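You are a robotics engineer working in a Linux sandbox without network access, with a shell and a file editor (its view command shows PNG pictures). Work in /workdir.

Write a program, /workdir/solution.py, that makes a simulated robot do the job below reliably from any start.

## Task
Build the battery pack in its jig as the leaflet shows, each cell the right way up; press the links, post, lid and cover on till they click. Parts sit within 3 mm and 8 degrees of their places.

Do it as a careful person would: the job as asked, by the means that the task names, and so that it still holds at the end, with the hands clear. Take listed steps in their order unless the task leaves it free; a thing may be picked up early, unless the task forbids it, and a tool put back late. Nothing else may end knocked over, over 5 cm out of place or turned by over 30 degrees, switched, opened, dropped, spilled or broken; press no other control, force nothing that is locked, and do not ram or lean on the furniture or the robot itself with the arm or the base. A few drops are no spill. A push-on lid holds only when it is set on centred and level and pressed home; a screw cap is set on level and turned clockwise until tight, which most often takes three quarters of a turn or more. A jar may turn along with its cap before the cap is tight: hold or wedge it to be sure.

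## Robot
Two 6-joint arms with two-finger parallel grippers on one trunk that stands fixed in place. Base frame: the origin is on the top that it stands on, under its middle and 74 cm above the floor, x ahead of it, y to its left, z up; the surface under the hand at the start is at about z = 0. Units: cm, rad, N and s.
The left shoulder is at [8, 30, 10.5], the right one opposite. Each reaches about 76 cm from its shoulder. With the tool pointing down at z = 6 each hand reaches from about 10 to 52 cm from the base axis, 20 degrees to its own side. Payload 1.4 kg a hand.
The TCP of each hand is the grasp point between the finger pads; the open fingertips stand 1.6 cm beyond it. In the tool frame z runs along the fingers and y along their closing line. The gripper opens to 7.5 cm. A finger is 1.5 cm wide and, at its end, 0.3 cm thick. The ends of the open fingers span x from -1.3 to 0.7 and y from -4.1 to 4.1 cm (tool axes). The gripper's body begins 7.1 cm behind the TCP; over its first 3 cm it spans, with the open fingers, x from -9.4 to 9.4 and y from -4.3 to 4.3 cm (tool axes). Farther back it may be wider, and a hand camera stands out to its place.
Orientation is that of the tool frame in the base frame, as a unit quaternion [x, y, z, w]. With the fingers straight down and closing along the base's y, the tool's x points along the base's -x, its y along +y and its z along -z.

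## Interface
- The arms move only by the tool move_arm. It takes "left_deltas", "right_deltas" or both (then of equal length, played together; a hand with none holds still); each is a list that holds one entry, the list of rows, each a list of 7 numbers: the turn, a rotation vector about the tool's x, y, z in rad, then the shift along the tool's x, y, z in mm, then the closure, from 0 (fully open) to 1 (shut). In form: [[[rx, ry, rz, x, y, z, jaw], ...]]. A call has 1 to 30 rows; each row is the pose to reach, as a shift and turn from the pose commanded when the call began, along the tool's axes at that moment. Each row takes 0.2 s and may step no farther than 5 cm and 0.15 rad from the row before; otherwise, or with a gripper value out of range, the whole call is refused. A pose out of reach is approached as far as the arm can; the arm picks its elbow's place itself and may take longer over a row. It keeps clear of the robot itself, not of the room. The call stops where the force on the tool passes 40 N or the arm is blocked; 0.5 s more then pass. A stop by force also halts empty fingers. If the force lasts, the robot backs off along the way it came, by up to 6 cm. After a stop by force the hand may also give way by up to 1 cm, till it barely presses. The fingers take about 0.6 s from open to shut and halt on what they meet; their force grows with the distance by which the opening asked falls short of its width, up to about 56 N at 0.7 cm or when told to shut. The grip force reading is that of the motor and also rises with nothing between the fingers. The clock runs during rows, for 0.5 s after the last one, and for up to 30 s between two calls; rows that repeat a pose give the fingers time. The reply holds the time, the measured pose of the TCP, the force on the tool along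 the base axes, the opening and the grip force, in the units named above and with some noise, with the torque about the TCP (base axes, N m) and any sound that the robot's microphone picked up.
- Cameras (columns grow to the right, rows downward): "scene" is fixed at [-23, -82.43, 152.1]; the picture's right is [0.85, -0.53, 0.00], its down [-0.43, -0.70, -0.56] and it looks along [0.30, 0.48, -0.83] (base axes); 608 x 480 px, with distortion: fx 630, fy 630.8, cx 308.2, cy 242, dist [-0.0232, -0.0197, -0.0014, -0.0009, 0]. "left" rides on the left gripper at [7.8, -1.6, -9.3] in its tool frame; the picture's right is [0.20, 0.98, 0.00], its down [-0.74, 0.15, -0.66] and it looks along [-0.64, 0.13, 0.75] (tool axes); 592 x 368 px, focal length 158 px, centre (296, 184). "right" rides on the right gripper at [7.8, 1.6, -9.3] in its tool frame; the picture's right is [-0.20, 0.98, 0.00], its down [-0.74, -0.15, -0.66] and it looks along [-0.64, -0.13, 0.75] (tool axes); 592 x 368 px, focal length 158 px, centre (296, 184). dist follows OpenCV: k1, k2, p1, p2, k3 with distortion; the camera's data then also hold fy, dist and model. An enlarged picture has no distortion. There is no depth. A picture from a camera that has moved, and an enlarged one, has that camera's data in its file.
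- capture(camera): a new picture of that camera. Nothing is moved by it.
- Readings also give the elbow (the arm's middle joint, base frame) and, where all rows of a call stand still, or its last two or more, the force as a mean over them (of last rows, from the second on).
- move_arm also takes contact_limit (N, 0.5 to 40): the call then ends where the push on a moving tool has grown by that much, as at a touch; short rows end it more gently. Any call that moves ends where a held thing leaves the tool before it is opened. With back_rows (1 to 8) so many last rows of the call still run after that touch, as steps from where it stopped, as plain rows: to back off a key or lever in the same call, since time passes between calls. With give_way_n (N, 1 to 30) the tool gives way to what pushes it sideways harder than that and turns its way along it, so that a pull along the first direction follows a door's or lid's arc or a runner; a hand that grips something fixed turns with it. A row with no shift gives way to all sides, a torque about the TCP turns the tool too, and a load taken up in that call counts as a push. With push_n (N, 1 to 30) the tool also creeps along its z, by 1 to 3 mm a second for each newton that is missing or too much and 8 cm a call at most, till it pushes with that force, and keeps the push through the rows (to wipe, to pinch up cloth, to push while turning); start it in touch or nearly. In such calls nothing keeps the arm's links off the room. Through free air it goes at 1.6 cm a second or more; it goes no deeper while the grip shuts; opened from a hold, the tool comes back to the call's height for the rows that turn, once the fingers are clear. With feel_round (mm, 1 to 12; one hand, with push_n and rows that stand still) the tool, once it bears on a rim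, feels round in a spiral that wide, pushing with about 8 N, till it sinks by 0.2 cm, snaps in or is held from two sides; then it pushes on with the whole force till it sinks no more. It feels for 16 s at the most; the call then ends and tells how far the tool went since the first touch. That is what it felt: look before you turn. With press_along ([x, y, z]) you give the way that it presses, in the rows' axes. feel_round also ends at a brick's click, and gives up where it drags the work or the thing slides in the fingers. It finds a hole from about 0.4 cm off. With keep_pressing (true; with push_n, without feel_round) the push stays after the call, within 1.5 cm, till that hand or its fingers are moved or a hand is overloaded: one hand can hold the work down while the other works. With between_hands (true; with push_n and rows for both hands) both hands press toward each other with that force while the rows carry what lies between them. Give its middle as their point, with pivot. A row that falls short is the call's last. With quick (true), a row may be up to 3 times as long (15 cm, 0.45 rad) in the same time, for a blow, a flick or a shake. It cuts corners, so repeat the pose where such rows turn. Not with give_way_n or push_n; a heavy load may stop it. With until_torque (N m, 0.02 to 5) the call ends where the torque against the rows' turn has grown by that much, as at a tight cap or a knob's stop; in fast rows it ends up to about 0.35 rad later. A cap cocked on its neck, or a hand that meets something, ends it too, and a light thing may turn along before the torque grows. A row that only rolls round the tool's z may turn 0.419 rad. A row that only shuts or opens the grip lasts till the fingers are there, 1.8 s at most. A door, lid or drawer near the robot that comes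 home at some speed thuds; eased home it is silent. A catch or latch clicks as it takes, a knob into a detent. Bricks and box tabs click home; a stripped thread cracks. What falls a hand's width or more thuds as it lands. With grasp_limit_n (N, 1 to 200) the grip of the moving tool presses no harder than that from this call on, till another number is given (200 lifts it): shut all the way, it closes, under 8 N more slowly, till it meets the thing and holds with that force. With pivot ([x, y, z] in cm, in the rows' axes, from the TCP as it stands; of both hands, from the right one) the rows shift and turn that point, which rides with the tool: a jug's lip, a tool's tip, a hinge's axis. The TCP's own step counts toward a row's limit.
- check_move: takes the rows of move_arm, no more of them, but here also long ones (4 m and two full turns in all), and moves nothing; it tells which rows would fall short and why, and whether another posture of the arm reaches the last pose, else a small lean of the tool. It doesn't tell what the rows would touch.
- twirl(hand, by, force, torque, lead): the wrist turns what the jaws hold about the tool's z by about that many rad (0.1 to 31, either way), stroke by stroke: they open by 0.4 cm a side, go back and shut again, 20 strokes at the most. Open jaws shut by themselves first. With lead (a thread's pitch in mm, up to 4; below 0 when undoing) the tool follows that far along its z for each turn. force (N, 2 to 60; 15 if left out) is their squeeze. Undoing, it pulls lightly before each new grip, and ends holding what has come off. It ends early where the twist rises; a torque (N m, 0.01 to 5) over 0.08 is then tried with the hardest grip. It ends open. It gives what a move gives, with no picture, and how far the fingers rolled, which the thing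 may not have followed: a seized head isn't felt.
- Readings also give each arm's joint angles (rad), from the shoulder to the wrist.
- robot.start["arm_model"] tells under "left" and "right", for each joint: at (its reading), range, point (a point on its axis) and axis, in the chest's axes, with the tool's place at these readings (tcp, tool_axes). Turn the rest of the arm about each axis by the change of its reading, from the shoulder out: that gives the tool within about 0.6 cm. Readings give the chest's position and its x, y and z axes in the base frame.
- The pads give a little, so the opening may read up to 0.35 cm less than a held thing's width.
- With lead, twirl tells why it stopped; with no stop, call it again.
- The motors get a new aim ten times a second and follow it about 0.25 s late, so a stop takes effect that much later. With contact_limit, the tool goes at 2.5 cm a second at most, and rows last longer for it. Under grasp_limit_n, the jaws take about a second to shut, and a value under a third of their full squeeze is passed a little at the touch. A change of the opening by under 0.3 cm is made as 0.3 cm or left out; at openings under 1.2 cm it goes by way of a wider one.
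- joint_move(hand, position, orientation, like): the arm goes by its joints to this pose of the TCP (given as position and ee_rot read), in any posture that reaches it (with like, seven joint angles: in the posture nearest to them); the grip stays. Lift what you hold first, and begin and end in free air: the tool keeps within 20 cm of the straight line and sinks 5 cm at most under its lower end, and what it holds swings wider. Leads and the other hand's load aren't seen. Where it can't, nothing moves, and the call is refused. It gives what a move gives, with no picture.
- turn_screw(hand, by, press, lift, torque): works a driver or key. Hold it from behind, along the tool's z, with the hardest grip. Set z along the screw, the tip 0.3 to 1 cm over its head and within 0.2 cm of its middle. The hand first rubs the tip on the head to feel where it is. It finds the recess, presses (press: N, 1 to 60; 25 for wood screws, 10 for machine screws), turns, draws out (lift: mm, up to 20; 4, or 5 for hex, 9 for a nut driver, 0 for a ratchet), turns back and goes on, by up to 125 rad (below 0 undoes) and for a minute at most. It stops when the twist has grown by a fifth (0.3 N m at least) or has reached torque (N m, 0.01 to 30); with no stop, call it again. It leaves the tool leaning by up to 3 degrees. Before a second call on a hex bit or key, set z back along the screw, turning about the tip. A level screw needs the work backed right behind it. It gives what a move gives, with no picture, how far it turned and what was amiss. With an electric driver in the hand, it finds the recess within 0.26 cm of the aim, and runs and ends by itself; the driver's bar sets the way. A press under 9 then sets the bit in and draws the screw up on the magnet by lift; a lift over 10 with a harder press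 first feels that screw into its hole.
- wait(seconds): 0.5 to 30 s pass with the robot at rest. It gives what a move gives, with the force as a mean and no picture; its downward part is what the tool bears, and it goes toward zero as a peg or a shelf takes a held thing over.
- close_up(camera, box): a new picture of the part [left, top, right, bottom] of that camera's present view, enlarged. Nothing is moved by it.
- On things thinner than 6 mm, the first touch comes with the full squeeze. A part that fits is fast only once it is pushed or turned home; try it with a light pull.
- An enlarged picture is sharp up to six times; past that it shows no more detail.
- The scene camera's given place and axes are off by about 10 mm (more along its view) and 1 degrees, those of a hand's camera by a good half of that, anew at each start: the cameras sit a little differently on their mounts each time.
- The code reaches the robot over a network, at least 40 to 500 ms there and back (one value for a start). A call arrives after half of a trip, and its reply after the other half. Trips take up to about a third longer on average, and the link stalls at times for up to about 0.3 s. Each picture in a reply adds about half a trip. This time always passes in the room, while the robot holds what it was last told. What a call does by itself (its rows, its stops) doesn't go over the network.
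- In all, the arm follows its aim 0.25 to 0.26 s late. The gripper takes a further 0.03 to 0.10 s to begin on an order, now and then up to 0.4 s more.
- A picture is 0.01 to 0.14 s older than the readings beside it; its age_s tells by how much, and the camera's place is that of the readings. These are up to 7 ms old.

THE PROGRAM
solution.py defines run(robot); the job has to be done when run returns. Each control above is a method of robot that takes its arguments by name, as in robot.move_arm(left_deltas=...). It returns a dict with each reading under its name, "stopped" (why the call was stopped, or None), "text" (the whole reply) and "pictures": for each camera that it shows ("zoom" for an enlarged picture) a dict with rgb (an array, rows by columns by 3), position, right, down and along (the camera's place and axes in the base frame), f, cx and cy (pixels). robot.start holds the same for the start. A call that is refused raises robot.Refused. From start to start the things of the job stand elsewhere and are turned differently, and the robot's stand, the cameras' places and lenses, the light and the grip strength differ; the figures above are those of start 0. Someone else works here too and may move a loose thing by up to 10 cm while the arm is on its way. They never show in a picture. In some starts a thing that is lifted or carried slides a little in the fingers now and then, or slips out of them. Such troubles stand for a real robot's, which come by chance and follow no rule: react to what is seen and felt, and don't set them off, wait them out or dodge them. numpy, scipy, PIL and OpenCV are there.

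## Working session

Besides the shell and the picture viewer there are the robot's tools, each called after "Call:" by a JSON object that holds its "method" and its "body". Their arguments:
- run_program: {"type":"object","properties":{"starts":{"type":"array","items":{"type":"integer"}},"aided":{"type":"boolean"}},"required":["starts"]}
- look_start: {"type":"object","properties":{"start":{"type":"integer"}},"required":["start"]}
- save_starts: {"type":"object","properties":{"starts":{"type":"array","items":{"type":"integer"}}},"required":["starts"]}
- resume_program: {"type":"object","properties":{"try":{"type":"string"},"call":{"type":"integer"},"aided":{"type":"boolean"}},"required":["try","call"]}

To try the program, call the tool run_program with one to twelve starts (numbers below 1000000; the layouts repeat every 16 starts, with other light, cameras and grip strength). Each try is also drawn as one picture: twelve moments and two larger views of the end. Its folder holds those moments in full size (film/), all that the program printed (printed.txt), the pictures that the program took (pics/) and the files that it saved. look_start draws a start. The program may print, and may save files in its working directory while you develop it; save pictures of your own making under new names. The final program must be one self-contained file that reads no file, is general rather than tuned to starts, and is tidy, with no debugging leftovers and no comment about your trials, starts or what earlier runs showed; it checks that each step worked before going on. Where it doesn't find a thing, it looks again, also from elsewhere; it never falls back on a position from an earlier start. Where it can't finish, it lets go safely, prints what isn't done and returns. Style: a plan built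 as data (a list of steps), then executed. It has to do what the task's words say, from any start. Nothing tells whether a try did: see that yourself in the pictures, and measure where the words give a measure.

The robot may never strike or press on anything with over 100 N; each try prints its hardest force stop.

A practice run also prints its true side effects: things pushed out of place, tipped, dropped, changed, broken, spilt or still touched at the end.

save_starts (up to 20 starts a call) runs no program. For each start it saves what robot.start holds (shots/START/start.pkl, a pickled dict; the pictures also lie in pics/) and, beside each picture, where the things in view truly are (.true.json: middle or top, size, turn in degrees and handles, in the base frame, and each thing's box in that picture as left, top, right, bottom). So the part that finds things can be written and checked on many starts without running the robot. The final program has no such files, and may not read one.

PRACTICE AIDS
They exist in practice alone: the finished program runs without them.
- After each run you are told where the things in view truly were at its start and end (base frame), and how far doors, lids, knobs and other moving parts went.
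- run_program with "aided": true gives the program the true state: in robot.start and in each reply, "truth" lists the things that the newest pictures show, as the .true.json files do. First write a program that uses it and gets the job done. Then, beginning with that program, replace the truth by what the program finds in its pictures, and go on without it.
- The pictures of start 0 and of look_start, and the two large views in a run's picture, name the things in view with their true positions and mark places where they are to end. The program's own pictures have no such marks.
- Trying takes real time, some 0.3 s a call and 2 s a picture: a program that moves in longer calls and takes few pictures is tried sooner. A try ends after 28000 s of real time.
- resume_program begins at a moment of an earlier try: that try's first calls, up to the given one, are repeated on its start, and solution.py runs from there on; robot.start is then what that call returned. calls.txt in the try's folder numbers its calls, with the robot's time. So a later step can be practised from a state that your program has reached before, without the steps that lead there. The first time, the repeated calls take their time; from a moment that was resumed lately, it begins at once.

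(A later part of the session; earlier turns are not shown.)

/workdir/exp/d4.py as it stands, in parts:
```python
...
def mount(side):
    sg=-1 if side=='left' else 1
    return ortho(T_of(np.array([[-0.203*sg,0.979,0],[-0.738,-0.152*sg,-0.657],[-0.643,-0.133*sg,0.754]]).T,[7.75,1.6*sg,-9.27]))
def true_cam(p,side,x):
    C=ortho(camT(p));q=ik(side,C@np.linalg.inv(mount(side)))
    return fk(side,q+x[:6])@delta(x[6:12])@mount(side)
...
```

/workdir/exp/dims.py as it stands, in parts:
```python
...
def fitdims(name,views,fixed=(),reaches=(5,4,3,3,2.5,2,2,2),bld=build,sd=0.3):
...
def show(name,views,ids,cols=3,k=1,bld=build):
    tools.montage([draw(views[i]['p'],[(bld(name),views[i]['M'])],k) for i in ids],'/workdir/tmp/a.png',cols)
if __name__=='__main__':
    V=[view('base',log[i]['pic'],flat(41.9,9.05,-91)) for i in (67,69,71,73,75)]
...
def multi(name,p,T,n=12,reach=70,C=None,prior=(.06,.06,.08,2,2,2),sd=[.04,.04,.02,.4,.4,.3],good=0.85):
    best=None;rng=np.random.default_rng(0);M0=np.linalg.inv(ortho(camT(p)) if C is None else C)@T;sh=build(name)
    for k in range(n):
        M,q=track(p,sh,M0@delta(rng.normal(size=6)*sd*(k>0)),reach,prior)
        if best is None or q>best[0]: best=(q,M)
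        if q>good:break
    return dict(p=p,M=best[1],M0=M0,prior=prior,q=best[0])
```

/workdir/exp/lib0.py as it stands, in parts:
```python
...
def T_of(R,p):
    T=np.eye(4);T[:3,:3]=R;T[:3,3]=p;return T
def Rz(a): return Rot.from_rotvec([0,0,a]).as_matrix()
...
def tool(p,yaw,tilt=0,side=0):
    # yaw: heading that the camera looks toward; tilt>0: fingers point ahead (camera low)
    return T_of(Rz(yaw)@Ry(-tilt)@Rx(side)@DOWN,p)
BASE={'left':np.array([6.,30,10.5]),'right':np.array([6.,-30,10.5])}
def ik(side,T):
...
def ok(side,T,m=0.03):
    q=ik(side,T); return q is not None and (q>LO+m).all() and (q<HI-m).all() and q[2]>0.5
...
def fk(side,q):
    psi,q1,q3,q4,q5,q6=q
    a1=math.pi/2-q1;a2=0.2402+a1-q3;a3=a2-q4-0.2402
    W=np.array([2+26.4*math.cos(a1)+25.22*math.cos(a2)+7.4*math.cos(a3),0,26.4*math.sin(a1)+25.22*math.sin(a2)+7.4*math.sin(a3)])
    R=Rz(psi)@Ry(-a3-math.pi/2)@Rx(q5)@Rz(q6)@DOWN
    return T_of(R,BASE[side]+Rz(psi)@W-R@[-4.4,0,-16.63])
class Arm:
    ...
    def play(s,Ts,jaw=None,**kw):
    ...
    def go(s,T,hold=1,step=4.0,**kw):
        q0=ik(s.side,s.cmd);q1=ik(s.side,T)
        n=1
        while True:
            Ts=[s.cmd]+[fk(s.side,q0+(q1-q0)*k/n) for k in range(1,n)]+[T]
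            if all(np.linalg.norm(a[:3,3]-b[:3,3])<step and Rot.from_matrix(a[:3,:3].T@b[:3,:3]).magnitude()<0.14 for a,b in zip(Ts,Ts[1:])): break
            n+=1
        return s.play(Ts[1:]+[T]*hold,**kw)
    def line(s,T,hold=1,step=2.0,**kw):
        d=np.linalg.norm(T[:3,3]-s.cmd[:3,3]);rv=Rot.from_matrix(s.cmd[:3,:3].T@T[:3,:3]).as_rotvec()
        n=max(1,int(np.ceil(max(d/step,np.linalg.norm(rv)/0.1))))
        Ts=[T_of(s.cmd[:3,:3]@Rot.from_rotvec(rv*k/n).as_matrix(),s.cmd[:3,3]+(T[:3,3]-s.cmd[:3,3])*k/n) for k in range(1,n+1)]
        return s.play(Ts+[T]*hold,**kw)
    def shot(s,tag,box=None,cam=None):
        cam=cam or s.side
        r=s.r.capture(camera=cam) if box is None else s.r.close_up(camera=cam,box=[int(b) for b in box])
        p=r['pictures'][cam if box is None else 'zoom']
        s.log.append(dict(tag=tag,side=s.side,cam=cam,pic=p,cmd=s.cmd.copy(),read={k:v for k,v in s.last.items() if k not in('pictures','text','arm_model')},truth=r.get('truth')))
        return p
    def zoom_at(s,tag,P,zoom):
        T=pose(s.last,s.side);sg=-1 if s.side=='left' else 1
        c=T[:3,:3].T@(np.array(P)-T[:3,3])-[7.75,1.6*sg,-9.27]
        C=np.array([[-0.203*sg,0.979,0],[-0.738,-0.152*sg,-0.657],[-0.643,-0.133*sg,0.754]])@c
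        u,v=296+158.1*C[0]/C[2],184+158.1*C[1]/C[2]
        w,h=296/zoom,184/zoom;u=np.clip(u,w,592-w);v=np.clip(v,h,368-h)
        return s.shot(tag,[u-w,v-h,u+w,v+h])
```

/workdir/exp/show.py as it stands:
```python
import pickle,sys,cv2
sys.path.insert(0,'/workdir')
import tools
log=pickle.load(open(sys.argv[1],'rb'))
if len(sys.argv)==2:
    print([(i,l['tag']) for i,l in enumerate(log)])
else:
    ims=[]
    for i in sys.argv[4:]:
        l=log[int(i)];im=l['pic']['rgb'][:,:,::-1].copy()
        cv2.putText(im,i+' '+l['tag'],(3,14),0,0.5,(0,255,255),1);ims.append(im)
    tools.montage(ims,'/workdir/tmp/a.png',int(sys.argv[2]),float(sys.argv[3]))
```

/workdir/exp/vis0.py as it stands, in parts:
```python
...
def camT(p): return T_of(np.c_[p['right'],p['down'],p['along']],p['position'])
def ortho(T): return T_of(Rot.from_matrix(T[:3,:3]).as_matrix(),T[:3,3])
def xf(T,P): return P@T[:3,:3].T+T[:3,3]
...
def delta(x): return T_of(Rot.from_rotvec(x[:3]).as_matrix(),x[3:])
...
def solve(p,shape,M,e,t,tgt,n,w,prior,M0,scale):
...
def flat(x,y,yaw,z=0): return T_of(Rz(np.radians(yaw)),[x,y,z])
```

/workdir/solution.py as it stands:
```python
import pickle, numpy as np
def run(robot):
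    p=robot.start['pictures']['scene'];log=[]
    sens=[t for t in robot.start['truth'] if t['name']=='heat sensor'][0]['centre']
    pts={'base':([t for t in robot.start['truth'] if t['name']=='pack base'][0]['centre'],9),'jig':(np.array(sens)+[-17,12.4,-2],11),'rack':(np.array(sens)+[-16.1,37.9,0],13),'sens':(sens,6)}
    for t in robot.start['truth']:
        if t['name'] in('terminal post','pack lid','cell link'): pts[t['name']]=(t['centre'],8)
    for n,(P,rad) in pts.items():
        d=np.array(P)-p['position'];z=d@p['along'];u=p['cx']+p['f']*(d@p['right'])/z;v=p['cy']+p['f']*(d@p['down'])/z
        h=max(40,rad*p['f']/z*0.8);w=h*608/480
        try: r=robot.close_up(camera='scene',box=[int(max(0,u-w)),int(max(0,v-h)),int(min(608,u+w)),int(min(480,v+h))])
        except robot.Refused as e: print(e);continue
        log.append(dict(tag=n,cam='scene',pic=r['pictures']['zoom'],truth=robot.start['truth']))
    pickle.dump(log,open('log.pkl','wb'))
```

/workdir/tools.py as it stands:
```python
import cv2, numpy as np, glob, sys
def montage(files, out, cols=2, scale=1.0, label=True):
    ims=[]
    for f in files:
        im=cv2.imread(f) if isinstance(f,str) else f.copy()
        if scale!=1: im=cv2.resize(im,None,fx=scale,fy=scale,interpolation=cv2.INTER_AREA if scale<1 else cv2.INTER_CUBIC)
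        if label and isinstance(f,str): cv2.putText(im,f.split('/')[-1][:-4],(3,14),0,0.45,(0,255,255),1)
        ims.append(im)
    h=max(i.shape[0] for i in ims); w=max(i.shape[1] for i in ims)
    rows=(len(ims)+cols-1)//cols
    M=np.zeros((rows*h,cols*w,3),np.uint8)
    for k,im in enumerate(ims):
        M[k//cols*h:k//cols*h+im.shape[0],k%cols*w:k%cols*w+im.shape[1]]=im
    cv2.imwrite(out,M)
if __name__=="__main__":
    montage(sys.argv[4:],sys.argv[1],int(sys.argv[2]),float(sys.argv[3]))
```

```bash
cd /workdir; cat > exp/e2.py <<'EOF'
def run(robot):
    log=[];L=Arm(robot,'left',log);R=Arm(robot,'right',log)
    rng=np.random.default_rng(1);sc=robot.start['pictures']['scene']
    def scene(A,tag,P,h):
        d=np.array(P)-sc['position'];z=d@sc['along'];u=sc['cx']+sc['f']*(d@sc['right'])/z;v=sc['cy']+sc['f']*(d@sc['down'])/z;w=h*608/480
        A.shot(tag,[max(0,u-w),max(0,v-h),min(608,u+w),min(480,v+h)],'scene')
    try:
        home={A.side:A.cmd.copy() for A in (L,R)}
        R.go(tool([32,-20,18],0.3,0.5))
        for roll in (0,np.pi/2,-np.pi/2):
            T=tool([33,0,26],0.84,1.57)@T_of(Rz(roll),[0,0,0]);assert ok('right',T)
            R.go(T)
            for j in (0,0.7):
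                R.play([T]*2,jaw=j);scene(R,'fing',T[:3,3]-2*T[:3,2],48)
            scene(R,'hand',T[:3,3]-12*T[:3,2],150)
        R.play([T]*2,jaw=0);R.go(tool([32,-20,18],0.3,0.5))
        def rand(A,name,P,n,zoom,dist=(15,21)):
            k=0
            while k<n:
                yaw=np.arctan2(P[1]-BASE[A.side][1],P[0]-6)+rng.uniform(-1.9,1.9)
                T=tool([0,0,0],yaw,rng.uniform(-0.5,0.45),rng.uniform(-0.4,0.4))
                a=np.radians(rng.uniform(12,26));d=T[:3,:3]@[-np.sin(a),0,np.cos(a)]
                T[:3,3]=np.array(P)-d*rng.uniform(*dist)-T[:3,:3]@[7.8,0,-9.3]
                W=T[:3,3]+T[:3,:3]@[-4.4,0,-10]
                if not ok(A.side,T) or T[2,3]<10.5 or (T[:3,3]+T[:3,:3]@[7.8,0,-9.3])[2]<13 or max(W[0],T[0,3])>45: continue
                q0=ik(A.side,A.cmd);q1=ik(A.side,T)
                if min(fk(A.side,q0+(q1-q0)*t)[2,3] for t in np.linspace(0,1,9))<10: continue
                A.go(T,hold=2);A.zoom_at(name,P,zoom);k+=1
        rand(R,'jig',[28.3,1.7,0.5],8,1.6);rand(R,'base',[41.9,9.4,2.5],3,2,(18,24));rand(R,'lid',[44,-28,2],8,2)
        R.go(home['right'])
        rand(L,'jig',[28.3,1.7,0.5],8,1.6);rand(L,'base',[41.9,9.4,2.5],8,2);rand(L,'rack',[29.1,27,1],10,1.5)
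        T=tool([41.9,9.4,8.5],np.radians(-30),0.0);T[:2,3]-=[1,-0.6];L.go(T@T_of(np.eye(3),[0,0,-2]));L.line(T)
        for d in ([0,0,0],[0,.6,0],[0,0,0],[0,-.6,0],[0,0,0],[.6,0,0],[0,0,0],[-.6,0,0],[0,0,0],[0,0,-.6],[0,0,0],[0,0,.6],[0,0,0]):
            L.line(T@T_of(np.eye(3),d),hold=1);L.shot('base_h',[168,10,425,170])
    finally:
        pickle.dump(log,open('log.pkl','wb'))
EOF
cat exp/lib0.py exp/e2.py > solution.py
```

```text
(no output)
```

Call:
{"method": "run_program", "body": {"starts": [10]}}

```text
start 10: the program ran to its end; ended at 253 s after 141 calls; force stops 0; side effects: none; picture: runs/008_start10/film.png
truly, at the start (base frame, cm): pack base middle [41.9, 9.4, 2.7], turned -91.0 degrees; green cell middle [25.1, 34.9, 2.5], turned -81.0 degrees; green cell middle [26.4, 26.6, 2.5], turned -81.0 degrees; green cell middle [25.8, 30.7, 2.5], turned -81.0 degrees; green cell middle [27.1, 22.4, 2.5], turned -81.0 degrees; green cell middle [27.7, 18.3, 2.5], turned -81.0 degrees; green cell middle [30.5, 35.7, 2.5], turned -81.0 degrees; green cell middle [42.6, 29.7, 2.2], turned 28.0 degrees; green cell middle [31.1, 31.6, 2.5], turned -81.0 degrees; green cell middle [38.7, 23.5, 2.2], turned -111.0 degrees; green cell middle [33.1, 19.1, 2.5], turned -81.0 degrees; heat sensor middle [45.2, -10.9, 2.4], turned -81.0 degrees; cell link middle [34.1, -13.5, 0.5], turned 123.0 degrees; cell link middle [23.4, -13.0, 0.5], turned -7.0 degrees; cell link middle [12.5, -4.1, 0.5], turned 0.0 degrees; cell link middle [21.0, -28.1, 0.5], turned -179.0 degrees
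truly, at the end (base frame, cm): pack base middle [41.9, 9.4, 2.7], turned -91.0 degrees; green cell middle [25.1, 34.9, 2.5], turned -81.0 degrees; green cell middle [27.1, 22.4, 2.5], turned -81.0 degrees; green cell middle [27.7, 18.3, 2.5], turned -81.0 degrees; green cell middle [30.5, 35.7, 2.5], turned -81.0 degrees; green cell middle [42.6, 29.7, 2.2], turned 28.0 degrees; green cell middle [31.1, 31.6, 2.5], turned -81.0 degrees; green cell middle [38.7, 23.5, 2.2], turned -111.0 degrees; green cell middle [33.1, 19.1, 2.5], turned -81.0 degrees; heat sensor middle [45.2, -10.9, 2.4], turned -81.0 degrees; cell link middle [34.1, -13.5, 0.5], turned 123.0 degrees; cell link middle [23.4, -13.0, 0.5], turned -7.0 degrees; cell link middle [12.5, -4.1, 0.5], turned 0.0 degrees; cell link middle [21.0, -28.1, 0.5], turned -179.0 degrees; terminal post middle [28.0, -35.3, 1.0], turned 90.0 degrees; pack lid middle [46.4, -30.2, 1.8], turned 122.0 degrees
```

```bash
cd /workdir; python3 exp/show.py runs/008_start10/log.pkl 3 0.9 0 1 2 3 4 5; python3 exp/show.py runs/008_start10/log.pkl
```

```text
[(0, 'fing'), (1, 'fing'), (2, 'hand'), (3, 'fing'), (4, 'fing'), (5, 'hand'), (6, 'fing'), (7, 'fing'), (8, 'hand'), (9, 'jig'), (10, 'jig'), (11, 'jig'), (12, 'jig'), (13, 'jig'), (14, 'jig'), (15, 'jig'), (16, 'jig'), (17, 'base'), (18, 'base'), (19, 'base'), (20, 'lid'), (21, 'lid'), (22, 'lid'), (23, 'lid'), (24, 'lid'), (25, 'lid'), (26, 'lid'), (27, 'lid'), (28, 'jig'), (29, 'jig'), (30, 'jig'), (31, 'jig'), (32, 'jig'), (33, 'jig'), (34, 'jig'), (35, 'jig'), (36, 'base'), (37, 'base'), (38, 'base'), (39, 'base'), (40, 'base'), (41, 'base'), (42, 'base'), (43, 'base'), (44, 'rack'), (45, 'rack'), (46, 'rack'), (47, 'rack'), (48, 'rack'), (49, 'rack'), (50, 'rack'),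 (51, 'rack'), (52, 'rack'), (53, 'rack'), (54, 'base_h'), (55, 'base_h'), (56, 'base_h'), (57, 'base_h'), (58, 'base_h'), (59, 'base_h'), (60, 'base_h'), (61, 'base_h'), (62, 'base_h'), (63, 'base_h'), (64, 'base_h'), (65, 'base_h'), (66, 'base_h')]
```

View /workdir/tmp/a.png

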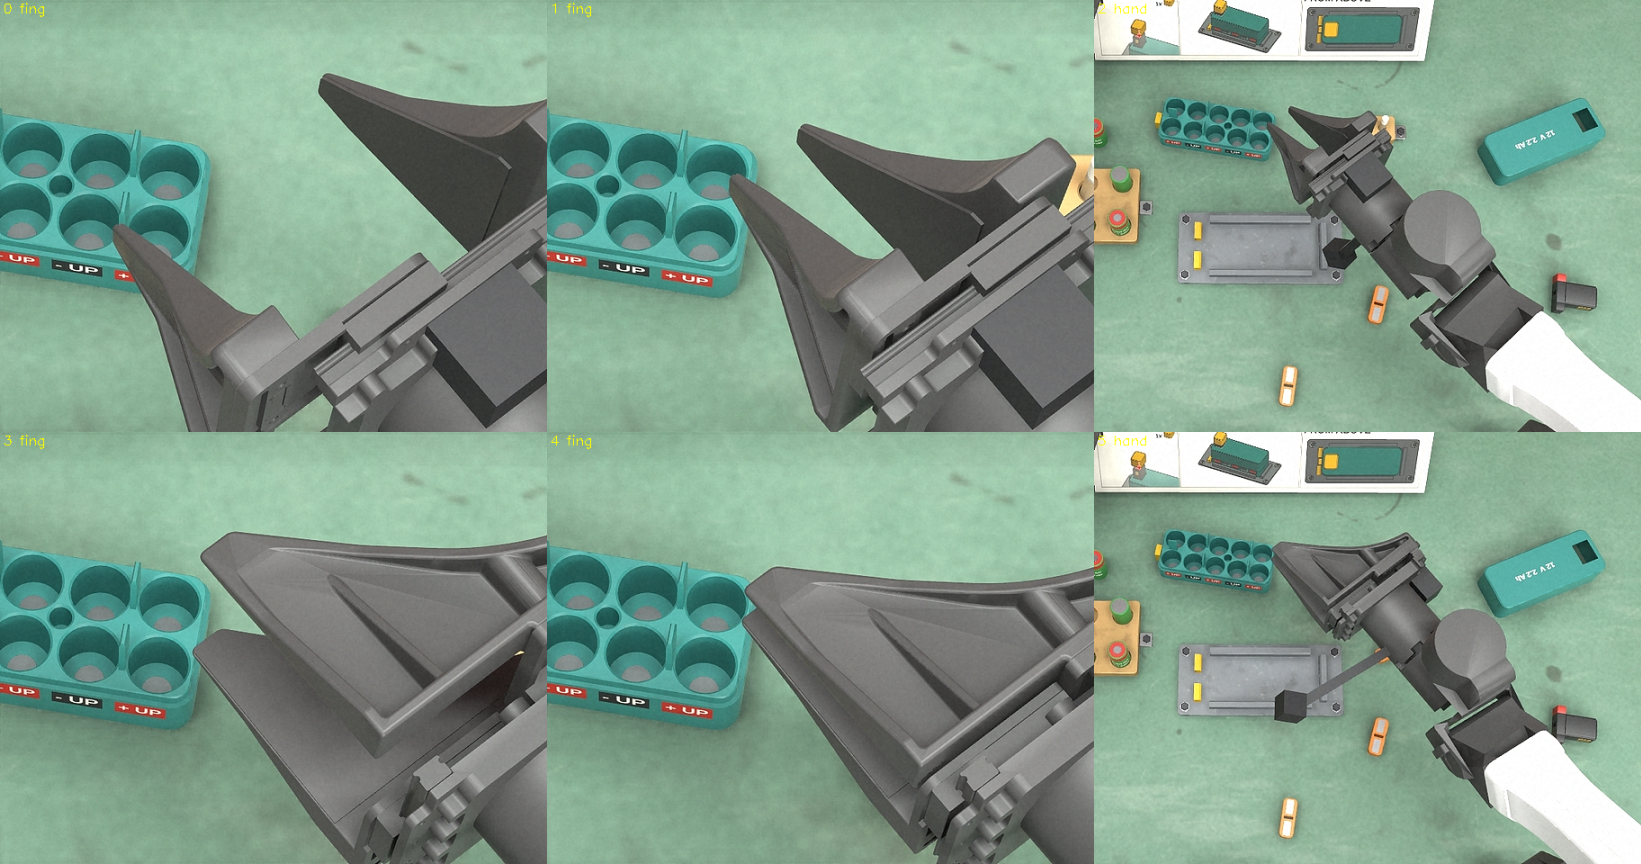

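```bash
cd /workdir; cat > exp/e3.py <<'EOF'
def run(robot):
    log=[];R=Arm(robot,'right',log);sc=robot.start['pictures']['scene']
    def scene(A,tag,P,h):
        d=np.array(P)-sc['position'];z=d@sc['along'];u=sc['cx']+sc['f']*(d@sc['right'])/z;v=sc['cy']+sc['f']*(d@sc['down'])/z;w=h*608/480
        A.shot(tag,[max(0,u-w),max(0,v-h),min(608,u+w),min(480,v+h)],'scene')
    try:
        R.go(tool([32,-20,18],0.3,0.5))
        P=np.array([30,0,28.]);d=P-sc['position'];d/=np.linalg.norm(d)
        z=np.array([0.6,0.8,0]);z-=d*(d@z);z/=np.linalg.norm(z)
        for M in (np.c_[d,np.cross(z,d),z],np.c_[np.cross(d,z),d,z],np.c_[-np.cross(d,z),-d,z]):
            T=T_of(M,P+3*z)
            if not ok('right',T): print('no');continue
            R.go(T)
            for j in (0,1):
                R.play([T]*2,jaw=j);scene(R,'fing',P-2*T[:3,0],62)
            scene(R,'hand',T[:3,3]-12*T[:3,2],150)
    finally:
        pickle.dump(log,open('log.pkl','wb'))
EOF
cat exp/lib0.py exp/e3.py > solution.py
cat > exp/d5.py <<'EOF'
from dims import *
import d4
x=np.load('/workdir/tmp/cal10.npy');x[20]=0
log2=pickle.load(open('/workdir/runs/008_start10/log.pkl','rb'))
TT=dict(d4.TT,lid=flat(46.4,-30.2,122));TT['base_h']=TT['base']
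out=[];VL=[]
for i,l in enumerate(log2):
    if l['tag'] not in TT: continue
    name=l['tag'].split('_')[0];side=l['side']
    v=multi(name,l['pic'],TT[name],C=d4.true_cam(l['pic'],side,x[:12] if side=='left' else x[12:24]),good=0.68,reach=40,sd=[.02,.02,.01,.3,.3,.3]);v['i']=i
    print(i,name,'%.2f'%v['q'],end='; ')
    if name=='lid': VL.append(v)
    out.append((l,name,v))
V=[]
for i in (17,19,21,23):
    v=multi('lid',log[i]['pic'],TT['lid'],C=d4.true_cam(log[i]['pic'],'right',x[12:24]),good=0.7,reach=40);VL.append(v);out.append((log[i],'lid',v))
print();fitdims('lid',VL,fixed=('L',),reaches=(4,3,3,2,2))
obs=[(l,n,v['M'],v['q']) for l,n,v in out]+[(log[i],n,M,.8) for i,n,M in d4.obs]
for l,*_ in obs: l['pic'].pop('im',None)
pickle.dump(obs,open('/workdir/tmp/obs10b.pkl','wb'))
show('lid',VL,range(6))
EOF
cd exp; python3 d5.py
```

```text
9 jig 0.65; 10 jig 0.64; 11 jig 0.68; 12 jig 0.71; 13 jig 0.65; 14 jig 0.78; 15 jig 0.76; 16 jig 0.74; 17 base 0.78; 18 base 0.81; 19 base 0.80; 20 lid 0.78; 21 lid 0.73; 22 lid 0.88; 23 lid 0.88; 24 lid 0.84; 25 lid 0.84; 26 lid 0.90; 27 lid 0.82; 28 jig 0.74; 29 jig 0.77; 30 jig 0.76; 31 jig 0.80; 32 jig 0.75; 33 jig 0.70; 34 jig 0.81; 35 jig 0.82; 36 base 0.81; 37 base 0.80; 38 base 0.78; 39 base 0.80; 40 base 0.78; 41 base 0.85; 42 base 0.86; 43 base 0.81; 44 rack 0.70; 45 rack 0.74; 46 rack 0.79; 47 rack 0.78; 48 rack 0.68; 49 rack 0.79; 50 rack 0.66; 51 rack 0.73; 52 rack 0.68; 53 rack 0.78; 54 base 0.84; 55 base 0.84; 56 base 0.84; 57 base 0.83; 58 base 0.82; 59 base 0.80; 60 base 0.81; 61 base 0.83; 62 base 0.82; 63 base 0.84; 64 base 0.83; 65 base 0.81; 66 base 0.83; 
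lid q [0.88 1.   0.96 0.96 0.97 0.96 0.97 0.92 0.81 0.95 0.93 1.  ]
   W=5.752(10), r=0.931(17), h=3.630(27), c=0.150(22), wx=-5.426(15), wl=2.078(12), ww=2.644(14)
```

Call:
{"method": "run_program", "body": {"starts": [10], "aided": true}}

```text
start 10: the program ran to its end; ended at 31 s after 19 calls; force stops 0; side effects: none; picture: runs/009_start10/film.png
truly, at the start (base frame, cm): pack base middle [41.9, 9.4, 2.7], turned -91.0 degrees; green cell middle [25.1, 34.9, 2.5], turned -81.0 degrees; green cell middle [26.4, 26.6, 2.5], turned -81.0 degrees; green cell middle [25.8, 30.7, 2.5], turned -81.0 degrees; green cell middle [27.1, 22.4, 2.5], turned -81.0 degrees; green cell middle [27.7, 18.3, 2.5], turned -81.0 degrees; green cell middle [30.5, 35.7, 2.5], turned -81.0 degrees; green cell middle [42.6, 29.7, 2.2], turned 28.0 degrees; green cell middle [31.1, 31.6, 2.5], turned -81.0 degrees; green cell middle [38.7, 23.5, 2.2], turned -111.0 degrees; green cell middle [33.1, 19.1, 2.5], turned -81.0 degrees; heat sensor middle [45.2, -10.9, 2.4], turned -81.0 degrees; cell link middle [34.1, -13.5, 0.5], turned 123.0 degrees; cell link middle [23.4, -13.0, 0.5], turned -7.0 degrees; cell link middle [12.5, -4.1, 0.5], turned 0.0 degrees; cell link middle [21.0, -28.1, 0.5], turned -179.0 degrees
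truly, at the end (base frame, cm): pack base middle [41.9, 9.4, 2.7], turned -91.0 degrees; green cell middle [25.1, 34.9, 2.5], turned -81.0 degrees; green cell middle [26.4, 26.6, 2.5], turned -81.0 degrees; green cell middle [25.8, 30.7, 2.5], turned -81.0 degrees; green cell middle [27.1, 22.4, 2.5], turned -81.0 degrees; green cell middle [27.7, 18.3, 2.5], turned -81.0 degrees; green cell middle [30.5, 35.7, 2.5], turned -81.0 degrees; green cell middle [42.6, 29.7, 2.2], turned 28.0 degrees; green cell middle [31.1, 31.6, 2.5], turned -81.0 degrees; green cell middle [38.7, 23.5, 2.2], turned -111.0 degrees; green cell middle [33.1, 19.1, 2.5], turned -81.0 degrees; heat sensor middle [45.2, -10.9, 2.4], turned -81.0 degrees; cell link middle [34.1, -13.5, 0.5], turned 123.0 degrees; cell link middle [23.4, -13.0, 0.5], turned -7.0 degrees; cell link middle [12.5, -4.1, 0.5], turned 0.0 degrees; terminal post middle [28.0, -35.3, 1.0], turned 90.0 degrees
```

```bash
cd /workdir; cat > exp/d6.py <<'EOF'
from dims import *
from d4 import mount
from scipy.optimize import least_squares
obs=pickle.load(open('/workdir/tmp/obs10b.pkl','rb'))
TT=dict(jig=flat(28.3,1.7,-81),base=flat(41.9,9.4,-91)@flat(.375,0,0),rack=flat(29.1,27.0,-81),lid=flat(46.4,-30.2,122))
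def grav(side,q):
    # torque of a unit mass at several places, about every joint
    psi,q1,q3,q4,q5,q6=q;a1=math.pi/2-q1;a2=0.2402+a1-q3;a3=a2-q4-0.2402
    T=fk(side,q);G=Rz(-psi)@(xf(T,np.array([-4.0,0,-10]))-BASE[side])
    s=np.array([2,0,0]);e=s+26.4*np.array([math.cos(a1),0,math.sin(a1)]);w=e+25.22*np.array([math.cos(a2),0,math.sin(a2)]);W=w+7.4*np.array([math.cos(a3),0,math.sin(a3)])
    m=[((s+e)/2,1.5),((e+w)/2,1.0),((w+W)/2,0.8),(G,0.8)]
    t1=sum(k*(p-s)[0] for p,k in m);t2=sum(k*(p-e)[0] for p,k in m[1:]);t3=sum(k*(p-w)[0] for p,k in m[2:])
    ax5=np.array([-math.sin(a3),0,math.cos(a3)]);t4=0.8*np.cross(G-W,[0,0,-1])@ax5
    return np.array([0,t1,t2,t3,t4,0])/100*9.81
pre=[]
for l,name,M,q in obs:
    C=ortho(camT(l['pic']));qq=ik(l['side'],C@np.linalg.inv(mount(l['side'])));pre.append((qq,grav(l['side'],qq)))
N=30
def model(side,q,g,x,mode):
    dq=x[:6].copy()
    if 'g' in mode: dq+=x[12:18]*g
    if 's' in mode: dq+=x[18:24]*(q-[0,.5,1.3,1.2,0,0])
    B=delta(x[24:30]) if 'b' in mode else np.eye(4)
    O=T_of(np.eye(3),BASE[side])
    return O@B@np.linalg.inv(O)@fk(side,q+dq)@delta(x[6:12])@mount(side)
def res(x,mode,show=False):
    out=[]
    for (l,name,M,_),(q,g) in zip(obs,pre):
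        side=l['side'];xs=x[:N] if side=='left' else x[N:2*N];k=list(TT).index(name);o=x[2*N+4*k:2*N+4*k+4]
        T=TT[name]@flat(o[0],o[1],o[2],o[3])
        D=true_=model(side,q,g,xs,mode)@M;Rr=Rz(-q[0])
        r=np.r_[Rr@np.degrees(Rot.from_matrix(D[:3,:3]@T[:3,:3].T).as_rotvec()),Rr@(D[:3,3]-T[:3,3])*10];out.append(r/[.2,.2,.2,.6,.6,.6]*(0.3 if l['tag']=='base_h' else 1))
        if show: print(side[0],l['tag'][:6].ljust(6),r,q)
    if show is None: return np.array(out)*[.2,.2,.2,.6,.6,.6]
    return np.r_[np.concatenate(out),x[:2*N]/np.tile(np.r_[[.05]*6,[.01]*3,[.6]*3,[.02]*6,[.03]*6,[.02]*3,[.5]*3],2),x[2*N:]/np.r_[.5,.5,.3,.1,np.tile([.04,.04,.3,.03],3)]]
if __name__=='__main__':
  for mode in ('','g','s','b','gb','gsb'):
    s=least_squares(res,np.zeros(2*N+16),loss='soft_l1',args=(mode,),max_nfev=15)
    print('MODE',mode,'cost %.0f'%s.cost,'rms',np.sqrt((res(s.x,mode,None)**2).mean(0)))
    for k in (0,N): x=s.x[k:];print('  dq',np.degrees(x[:6]),'cam',np.degrees(x[6:9]),x[9:12],'g',np.degrees(x[13:17]),'s',x[18:24]*100,'b',np.degrees(x[24:27]),x[27:30])
    print('  ',s.x[2*N:]);np.save('/workdir/tmp/cal10_%s.npy'%mode,s.x)
EOF
cd exp; time python3 d6.py; cd ..; python3 exp/show.py runs/009_start10/log.pkl
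```

```text
MODE  cost 624 rms [0.5  0.46 0.15 1.61 1.25 1.78]
  dq [ 0.23  1.63 -1.31  1.93  1.79 -2.33] cam [ 0.17  0.1  -0.13] [-0.2  -0.06 -0.49] g [-0.  0.  0.  0.] s [-0. -0. -0.  0. -0.  0.] b [-0.  0. -0.] [ 0. -0. -0.]
  dq [ 2.04 -1.05  1.33 -2.5  -2.13  7.71] cam [0.14 0.02 8.08] [-0.81 -0.29  0.01] g [0. 0. 0. 0.] s [ 0.  0. -0. -0. -0.  0.] b [-0. -0. -0.] [0. 0. 0.]
   [ 0.23 -0.29 -0.05  0.36 -0.4  -0.03  0.17 -0.28 -0.85 -0.1  -0.07  0.25
  0.23 -0.48  0.02 -0.2 ]
MODE g cost 1295 rms [0.53 0.66 0.2  3.93 5.09 2.3 ]
  dq [-0.06  2.07 -0.43  1.97  1.53 -0.94] cam [0.01 0.18 0.97] [-0.01 -0.   -0.  ] g [-0.09 -0.26  1.39 -0.36] s [ 0. -0. -0.  0.  0. -0.] b [ 0. -0. -0.] [ 0. -0. -0.]
  dq [ 0.88  0.26 -0.09 -1.63 -2.03  0.87] cam [ 0.03 -0.59  0.15] [-0.01 -0.    0.  ] g [-0.01 -0.09  0.32  0.25] s [-0.  0. -0. -0. -0. -0.] b [-0.  0.  0.] [-0.  0. -0.]
   [ 0.01 -0.   -0.    0.01 -0.   -0.    0.   -0.01 -0.01 -0.   -0.   -0.
 -0.   -0.    0.   -0.  ]
MODE s cost 509 rms [0.56 0.62 0.34 0.83 0.93 0.88]
  dq [-0.57  1.61 -2.44  2.72  1.43 -1.65] cam [-0.08  0.28  0.37] [-0.25 -0.02 -0.06] g [-0.  0.  0. -0.] s [-1.85 -1.35  0.33 -1.51 -0.79 -0.  ] b [-0.  0. -0.] [ 0. -0. -0.]
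  dq [ 1.28 -0.84  0.99 -2.01 -2.14  9.14] cam [ 0.02 -0.61  9.15] [-0.51 -0.11  0.03] g [-0.  0.  0. -0.] s [ 1.25  2.62 -0.06 -1.83 -0.46 -0.47] b [ 0. -0. -0.] [0. 0. 0.]
   [ 0.38 -0.3   0.12  0.3  -0.05  0.02  0.05 -0.18 -0.3  -0.13 -0.12  0.05
 -0.08 -0.2  -0.04 -0.13]
MODE b cost 401 rms [0.31 0.36 0.13 1.42 2.01 0.81]
  dq [-0.06  1.35  0.69  1.33  1.2  -1.92] cam [ 0.06  0.09 -0.04] [-0.23 -0.   -0.52] g [ 0.  0. -0.  0.] s [-0. -0. -0.  0.  0.  0.] b [ 0.12 -1.36 -0.02] [ 0.7  -0.39  0.04]
  dq [ 0.78  0.13  0.21 -2.3  -1.72  5.25] cam [-0.19 -0.31  4.67] [-0.91 -0.18 -0.12] g [-0.  0. -0. -0.] s [ 0. -0. -0. -0. -0.  0.] b [-0.34 -0.46  0.1 ] [-0.72 -0.22 -0.03]
   [ 0.23 -0.24 -0.07  0.15 -0.06  0.03  0.14 -0.09 -0.12 -0.1  -0.08  0.14
  0.05 -0.45 -0.01 -0.08]
MODE gb cost 847 rms [0.33 0.64 0.18 2.88 3.78 1.26]
  dq [ 0.11  4.78 -1.49  2.31  0.72 -0.89] cam [-0.22 -0.16  1.22] [-0.06 -0.01 -0.01] g [-0.15 -0.09  1.04  1.51] s [-0. -0.  0.  0.  0. -0.] b [-0.2  -2.45  0.06] [ 0.07 -0.03  0.01]
  dq [ 0.59 -0.36  1.83 -2.16 -1.68  3.82] cam [-0.   -0.53  3.33] [-0.07 -0.04  0.  ] g [ 0.03 -0.3   0.64  0.97] s [ 0.  0. -0. -0.  0. -0.] b [-0.27 -0.5   0.43] [-0.04  0.02  0.  ]
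   [ 0.07 -0.05 -0.01  0.01 -0.01 -0.01  0.01 -0.03 -0.06 -0.02 -0.01  0.02
 -0.   -0.04 -0.   -0.01]
MODE gsb cost 536 rms [0.29 0.58 0.36 1.5  1.69 0.96]
  dq [-0.33  2.9  -2.63  2.45  0.89 -1.52] cam [-0.11 -0.2   0.58] [-0.16 -0.01 -0.01] g [0.03 0.12 0.81 1.58] s [-1.9  -1.37  0.49  0.23 -1.15 -0.02] b [-0.15 -2.12 -0.16] [ 0.14 -0.04  0.01]
  dq [ 0.55 -0.82  4.37 -2.21 -1.67  6.35] cam [ 0.04 -0.55  6.01] [-0.21 -0.06  0.02] g [ 0.1  -0.8   2.02  3.35] s [ 1.16  2.14  3.    3.53  2.38 -0.47] b [-0.23 -0.67  0.28] [-0.08  0.05 -0.01]
   [ 0.16 -0.13  0.04  0.05 -0.05  0.02  0.02 -0.08 -0.08 -0.07 -0.04  0.06
 -0.03 -0.08 -0.02 -0.03]
[(0, 'fing'), (1, 'fing'), (2, 'hand'), (3, 'fing'), (4, 'fing'), (5, 'hand'), (6, 'fing'), (7, 'fing'), (8, 'hand')]
real	4m14.763s
user	4m20.825s
sys	0m0.848s
```

```bash
cd /workdir; cat > exp/d7.py <<'EOF'
from d6 import *
import d6
def fk2(side,q,dl):
    psi,q1,q3,q4,q5,q6=q
    a1=math.pi/2-q1;a2=0.2402+a1-q3;a3=a2-q4-0.2402
    l1,l2,l3=np.array([26.4,25.22,7.4])+dl[:3]
    W=np.array([2+dl[3]+l1*math.cos(a1)+l2*math.cos(a2)+l3*math.cos(a3),dl[4],l1*math.sin(a1)+l2*math.sin(a2)+l3*math.sin(a3)])
    R=Rz(psi)@Ry(-a3-math.pi/2)@Rx(q5)@Rz(q6)@DOWN
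    return T_of(R,BASE[side]+Rz(psi)@W-R@[-4.4,0,-16.63])
names=dict(o=(0,6,.05),cr=(6,9,.01),ct=(9,12,.6),g=(12,18,.02),s=(18,24,.03),br=(24,27,.02),bt=(27,30,.5),l=(30,35,.3),c=(35,41,.03),e=(41,47,.03))
N=47
def model(side,q,g,x):
    dq=x[:6]+x[12:18]*g+x[18:24]*np.sin(q-[0,.5,1.3,1.2,0,0])+x[35:41]*(np.cos(q-[0,.5,1.3,1.2,0,0])-1)+x[41:47]*np.tanh(g/0.1)*[0,0,0,1,1,0]
    O=T_of(np.eye(3),BASE[side])
    return O@delta(x[24:30])@np.linalg.inv(O)@fk2(side,q+dq,x[30:35])@delta(x[6:12])@mount(side)
def res(x):
    out=[]
    for (l,name,M,_),(q,g) in zip(obs,pre):
        side=l['side'];xs=x[:N] if side=='left' else x[N:2*N];k=list(TT).index(name);o=x[2*N+4*k:2*N+4*k+4]
        T=TT[name]@flat(*o);D=model(side,q,g,xs)@M;Rr=Rz(-q[0])
        out.append(np.r_[Rr@np.degrees(Rot.from_matrix(D[:3,:3]@T[:3,:3].T).as_rotvec()),Rr@(D[:3,3]-T[:3,3])*10])
    return np.concatenate(out)
if os.path.exists('/workdir/tmp/lin.pkl'): x0,r0,J=pickle.load(open('/workdir/tmp/lin.pkl','rb'))
else:
    x0=np.zeros(2*N+16);x0[:6]=np.radians([0,1.4,0,1.5,1.3,-1.9]);x0[N:N+6]=np.radians([1,0,0,-2.3,-1.9,0.5]);r0=res(x0)
    J=np.array([(res(x0+1e-5*e)-r0)/1e-5 for e in np.eye(len(x0))]).T;pickle.dump((x0,r0,J),open('/workdir/tmp/lin.pkl','wb'))
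sig=np.concatenate([np.array([.2,.2,.2,.6,.6,.6])*(3 if l['tag']=='base_h' else 1) for l,*_ in obs])
def fit(mode,verbose=True):
    sd=np.full(N,1e-7)
    for k in mode.split(): a,b,s=names[k];sd[a:b]=s
    sd=np.r_[sd,sd,.5,.5,.3,.1,np.tile([.04,.04,.3,.03],3)];w=1/sig
    for it in range(8):
        A=J*w[:,None]*sd;x=sd*np.linalg.solve(A.T@A+np.eye(len(sd)),-A.T@(w*(r0-J@x0)));r=r0+J@(x-x0);w=1/sig/(1+(r/sig)**2)**.25
    print('MODE',mode,'rms',np.sqrt((r.reshape(-1,6)**2).mean(0)))
    if verbose:
      for k in (0,N): print('   ',' '.join('%s%s'%(n,x[k+a:k+b]*(57.3 if s<.1 else 1)) for n,(a,b,s) in names.items() if n in mode.split()))
      print('   ',x[2*N:])
    return x,r.reshape(-1,6)
if __name__=='__main__':
  np.set_printoptions(linewidth=250)
  for m in ('','g','s','br','br bt','l','g br','g s','g s c','g br bt','g br bt l','g s c e br bt l'): x,r=fit('o cr ct '+m,m in('g','g s','g br','g br bt','g s c e br bt l'))
  x,r=fit('o cr ct g br')
  print(r[[i for i,(l,*_) in enumerate(obs) if l['tag']=='base_h']])
EOF
cd exp; time python3 d7.py; cd ..; python3 exp/show.py runs/009_start10/log.pkl 3 1 0 1 2 3 4 5
```

```text
MODE o cr ct  rms [0.56 0.48 0.15 0.96 1.93 2.28]
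MODE o cr ct g rms [0.56 0.65 0.15 0.87 1.5  0.97]
    o[-0.18  2.94 -4.55  1.69  1.48 -1.78] cr[-0.08  0.42  0.07] ct[-0.26 -0.02 -0.6 ] g[ 0.   -0.13  0.57 -0.38 -2.08  0.  ]
    o[ 1.54 -4.45  0.72 -2.89 -2.06  0.05] cr[-0.01 -0.24  0.04] ct[-0.76 -0.63 -0.08] g[ 0.    0.26  0.4  -0.11  1.74  0.  ]
    [ 0.58 -0.47 -0.11  0.38  0.05 -0.01  0.13 -0.07 -0.31 -0.02 -0.18  0.09  0.2  -0.09 -0.01 -0.06]
MODE o cr ct s rms [0.54 0.62 0.23 0.62 0.92 1.01]
MODE o cr ct br rms [0.36 0.45 0.13 1.   1.47 2.15]
MODE o cr ct br bt rms [0.3  0.37 0.12 0.34 0.8  0.88]
MODE o cr ct l rms [0.51 0.42 0.15 0.93 1.16 0.9 ]
MODE o cr ct g br rms [0.32 0.65 0.13 0.92 1.26 0.97]
    o[-0.17  4.56 -4.59  1.9   1.1  -1.76] cr[-0.11  0.14  0.07] ct[-0.21 -0.01 -0.41] g[ 0.   -0.13  0.54 -0.25  0.03  0.  ] br[-0.2  -1.8  -0.03]
    o[ 1.24 -3.4   3.4  -3.07 -1.65  0.01] cr[ 0.02 -0.23  0.04] ct[-0.74 -0.64 -0.05] g[ 0.    0.18 -0.11  0.28  1.7   0.  ] br[-0.38 -0.43  0.2 ]
    [ 0.54 -0.45 -0.15  0.12  0.06 -0.02  0.12 -0.09 -0.22 -0.02 -0.18  0.1   0.18 -0.17 -0.08 -0.03]
MODE o cr ct g s rms [0.55 0.56 0.22 0.66 0.92 1.04]
    o[-1.14  0.98 -3.81  1.27  1.51 -1.59] cr[-0.07  0.35  0.06] ct[-0.31  0.   -0.79] g[ 0.    0.08  0.51  0.04 -1.49  0.  ] s[-1.75 -1.35  0.27  0.86 -0.1   0.11]
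    o[ 1.08 -1.98  0.6  -1.95 -2.03  0.33] cr[-0.05 -0.29  0.03] ct[-0.69 -0.62  0.29] g[ 0.    0.02  0.2  -0.05  0.8   0.  ] s[ 0.82  1.36 -0.29 -0.96 -0.59 -0.22]
    [ 0.43 -0.38  0.42  0.38  0.05 -0.06  0.24 -0.07 -0.16 -0.12 -0.8   0.1  -0.03 -0.08 -0.11 -0.06]
MODE o cr ct g s c rms [0.55 0.55 0.21 0.63 0.88 1.04]
MODE o cr ct g br bt rms [0.25 0.35 0.13 0.33 0.8  0.82]
    o[-0.43  0.63  1.95  2.12  1.19 -1.61] cr[-0.01 -0.08  0.06] ct[-0.26  0.03 -0.47] g[ 0.    0.05 -0.25  0.8   2.04  0.  ] br[-0.15 -1.64 -0.07] bt[ 1.12 -0.35 -0.3 ]
    o[ 0.57  0.03 -0.2  -2.09 -1.75  0.65] cr[-0.15 -0.22  0.02] ct[-0.7  -0.62  0.14] g[ 0.    0.05 -0.    0.55  0.97  0.  ] br[-0.05 -0.74  0.09] bt[-0.93  0.18  0.06]
    [ 0.08 -0.22 -0.29  0.21  0.01  0.02 -0.01 -0.02  0.01 -0.03 -0.3   0.03  0.02 -0.02 -0.21 -0.03]
MODE o cr ct g br bt l rms [0.25 0.34 0.13 0.36 0.79 0.72]
MODE o cr ct g s c e br bt l rms [0.24 0.34 0.12 0.3  0.76 0.7 ]
    o[-0.36  0.56  2.5   1.79  1.23 -1.69] cr[-0.01 -0.16  0.07] ct[-0.22  0.03 -0.17] g[ 0.    0.06 -0.27  1.22  0.15  0.  ] s[ 0.13  0.35  0.08  0.31 -0.79 -0.03] br[-0.25 -1.71 -0.06] bt[ 0.89 -0.2   0.09] l[-0.03  0.45 -0.07 -0.04 -0.14] c[-0.68  0.42 -0.57 -0.01 -0.24 -0.05] e[0.   0.   0.   0.03 0.14 0.  ]
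    o[ 0.73 -1.06 -1.03 -1.19 -1.76  0.68] cr[-0.16 -0.21  0.02] ct[-0.68 -0.61  0.25] g[ 0.    0.16 -0.    0.4   0.42  0.  ] s[-0.08 -0.13  0.52 -0.25  0.2  -0.07] br[-0.03 -0.75  0.12] bt[-0.96  0.09 -0.17] l[-0.08  0.12 -0.05 -0.01 -0.09] c[-0.04 -0.05 -0.59  1.53 -0.91  0.07] e[ 0.    0.    0.   -0.06  0.2   0.  ]
    [ 0.13 -0.25 -0.12  0.21  0.03  0.01  0.06 -0.01 -0.02 -0.02 -0.26  0.01  0.01 -0.02 -0.03 -0.02]
MODE o cr ct g br rms [0.32 0.65 0.13 0.92 1.26 0.97]
    o[-0.17  4.56 -4.59  1.9   1.1  -1.76] cr[-0.11  0.14  0.07] ct[-0.21 -0.01 -0.41] g[ 0.   -0.13  0.54 -0.25  0.03  0.  ] br[-0.2  -1.8  -0.03]
    o[ 1.24 -3.4   3.4  -3.07 -1.65  0.01] cr[ 0.02 -0.23  0.04] ct[-0.74 -0.64 -0.05] g[ 0.    0.18 -0.11  0.28  1.7   0.  ] br[-0.38 -0.43  0.2 ]
    [ 0.54 -0.45 -0.15  0.12  0.06 -0.02  0.12 -0.09 -0.22 -0.02 -0.18  0.1   0.18 -0.17 -0.08 -0.03]
[[ 0.02 -0.82 -0.24 -1.28 -2.2   0.19]
 [ 0.   -0.85  0.04 -1.27  0.19  0.08]
 [ 0.09 -0.84 -0.21 -1.23 -2.15  0.03]
 [ 0.04 -0.92 -0.22 -1.25 -2.26  0.11]
 [ 0.04 -0.91  0.02 -1.38 -0.06  0.2 ]
 [ 0.05 -0.94  0.   -0.98  0.05  0.38]
 [ 0.09 -0.72  0.03 -1.73  0.03 -0.69]
 [ 0.11 -0.72  0.03 -2.05  0.11 -0.54]
 [ 0.04 -0.92  0.03 -1.28 -0.08  0.33]
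 [ 0.02 -0.8   0.   -2.1  -0.08  0.35]
 [ 0.07 -0.88  0.02 -1.25  0.05  0.15]
 [ 0.05 -0.85  0.02 -1.21  0.12  0.09]
 [ 0.04 -0.8   0.03 -2.02 -0.13  0.3 ]]
real	0m8.478s
user	0m8.250s
sys	0m0.574s
```

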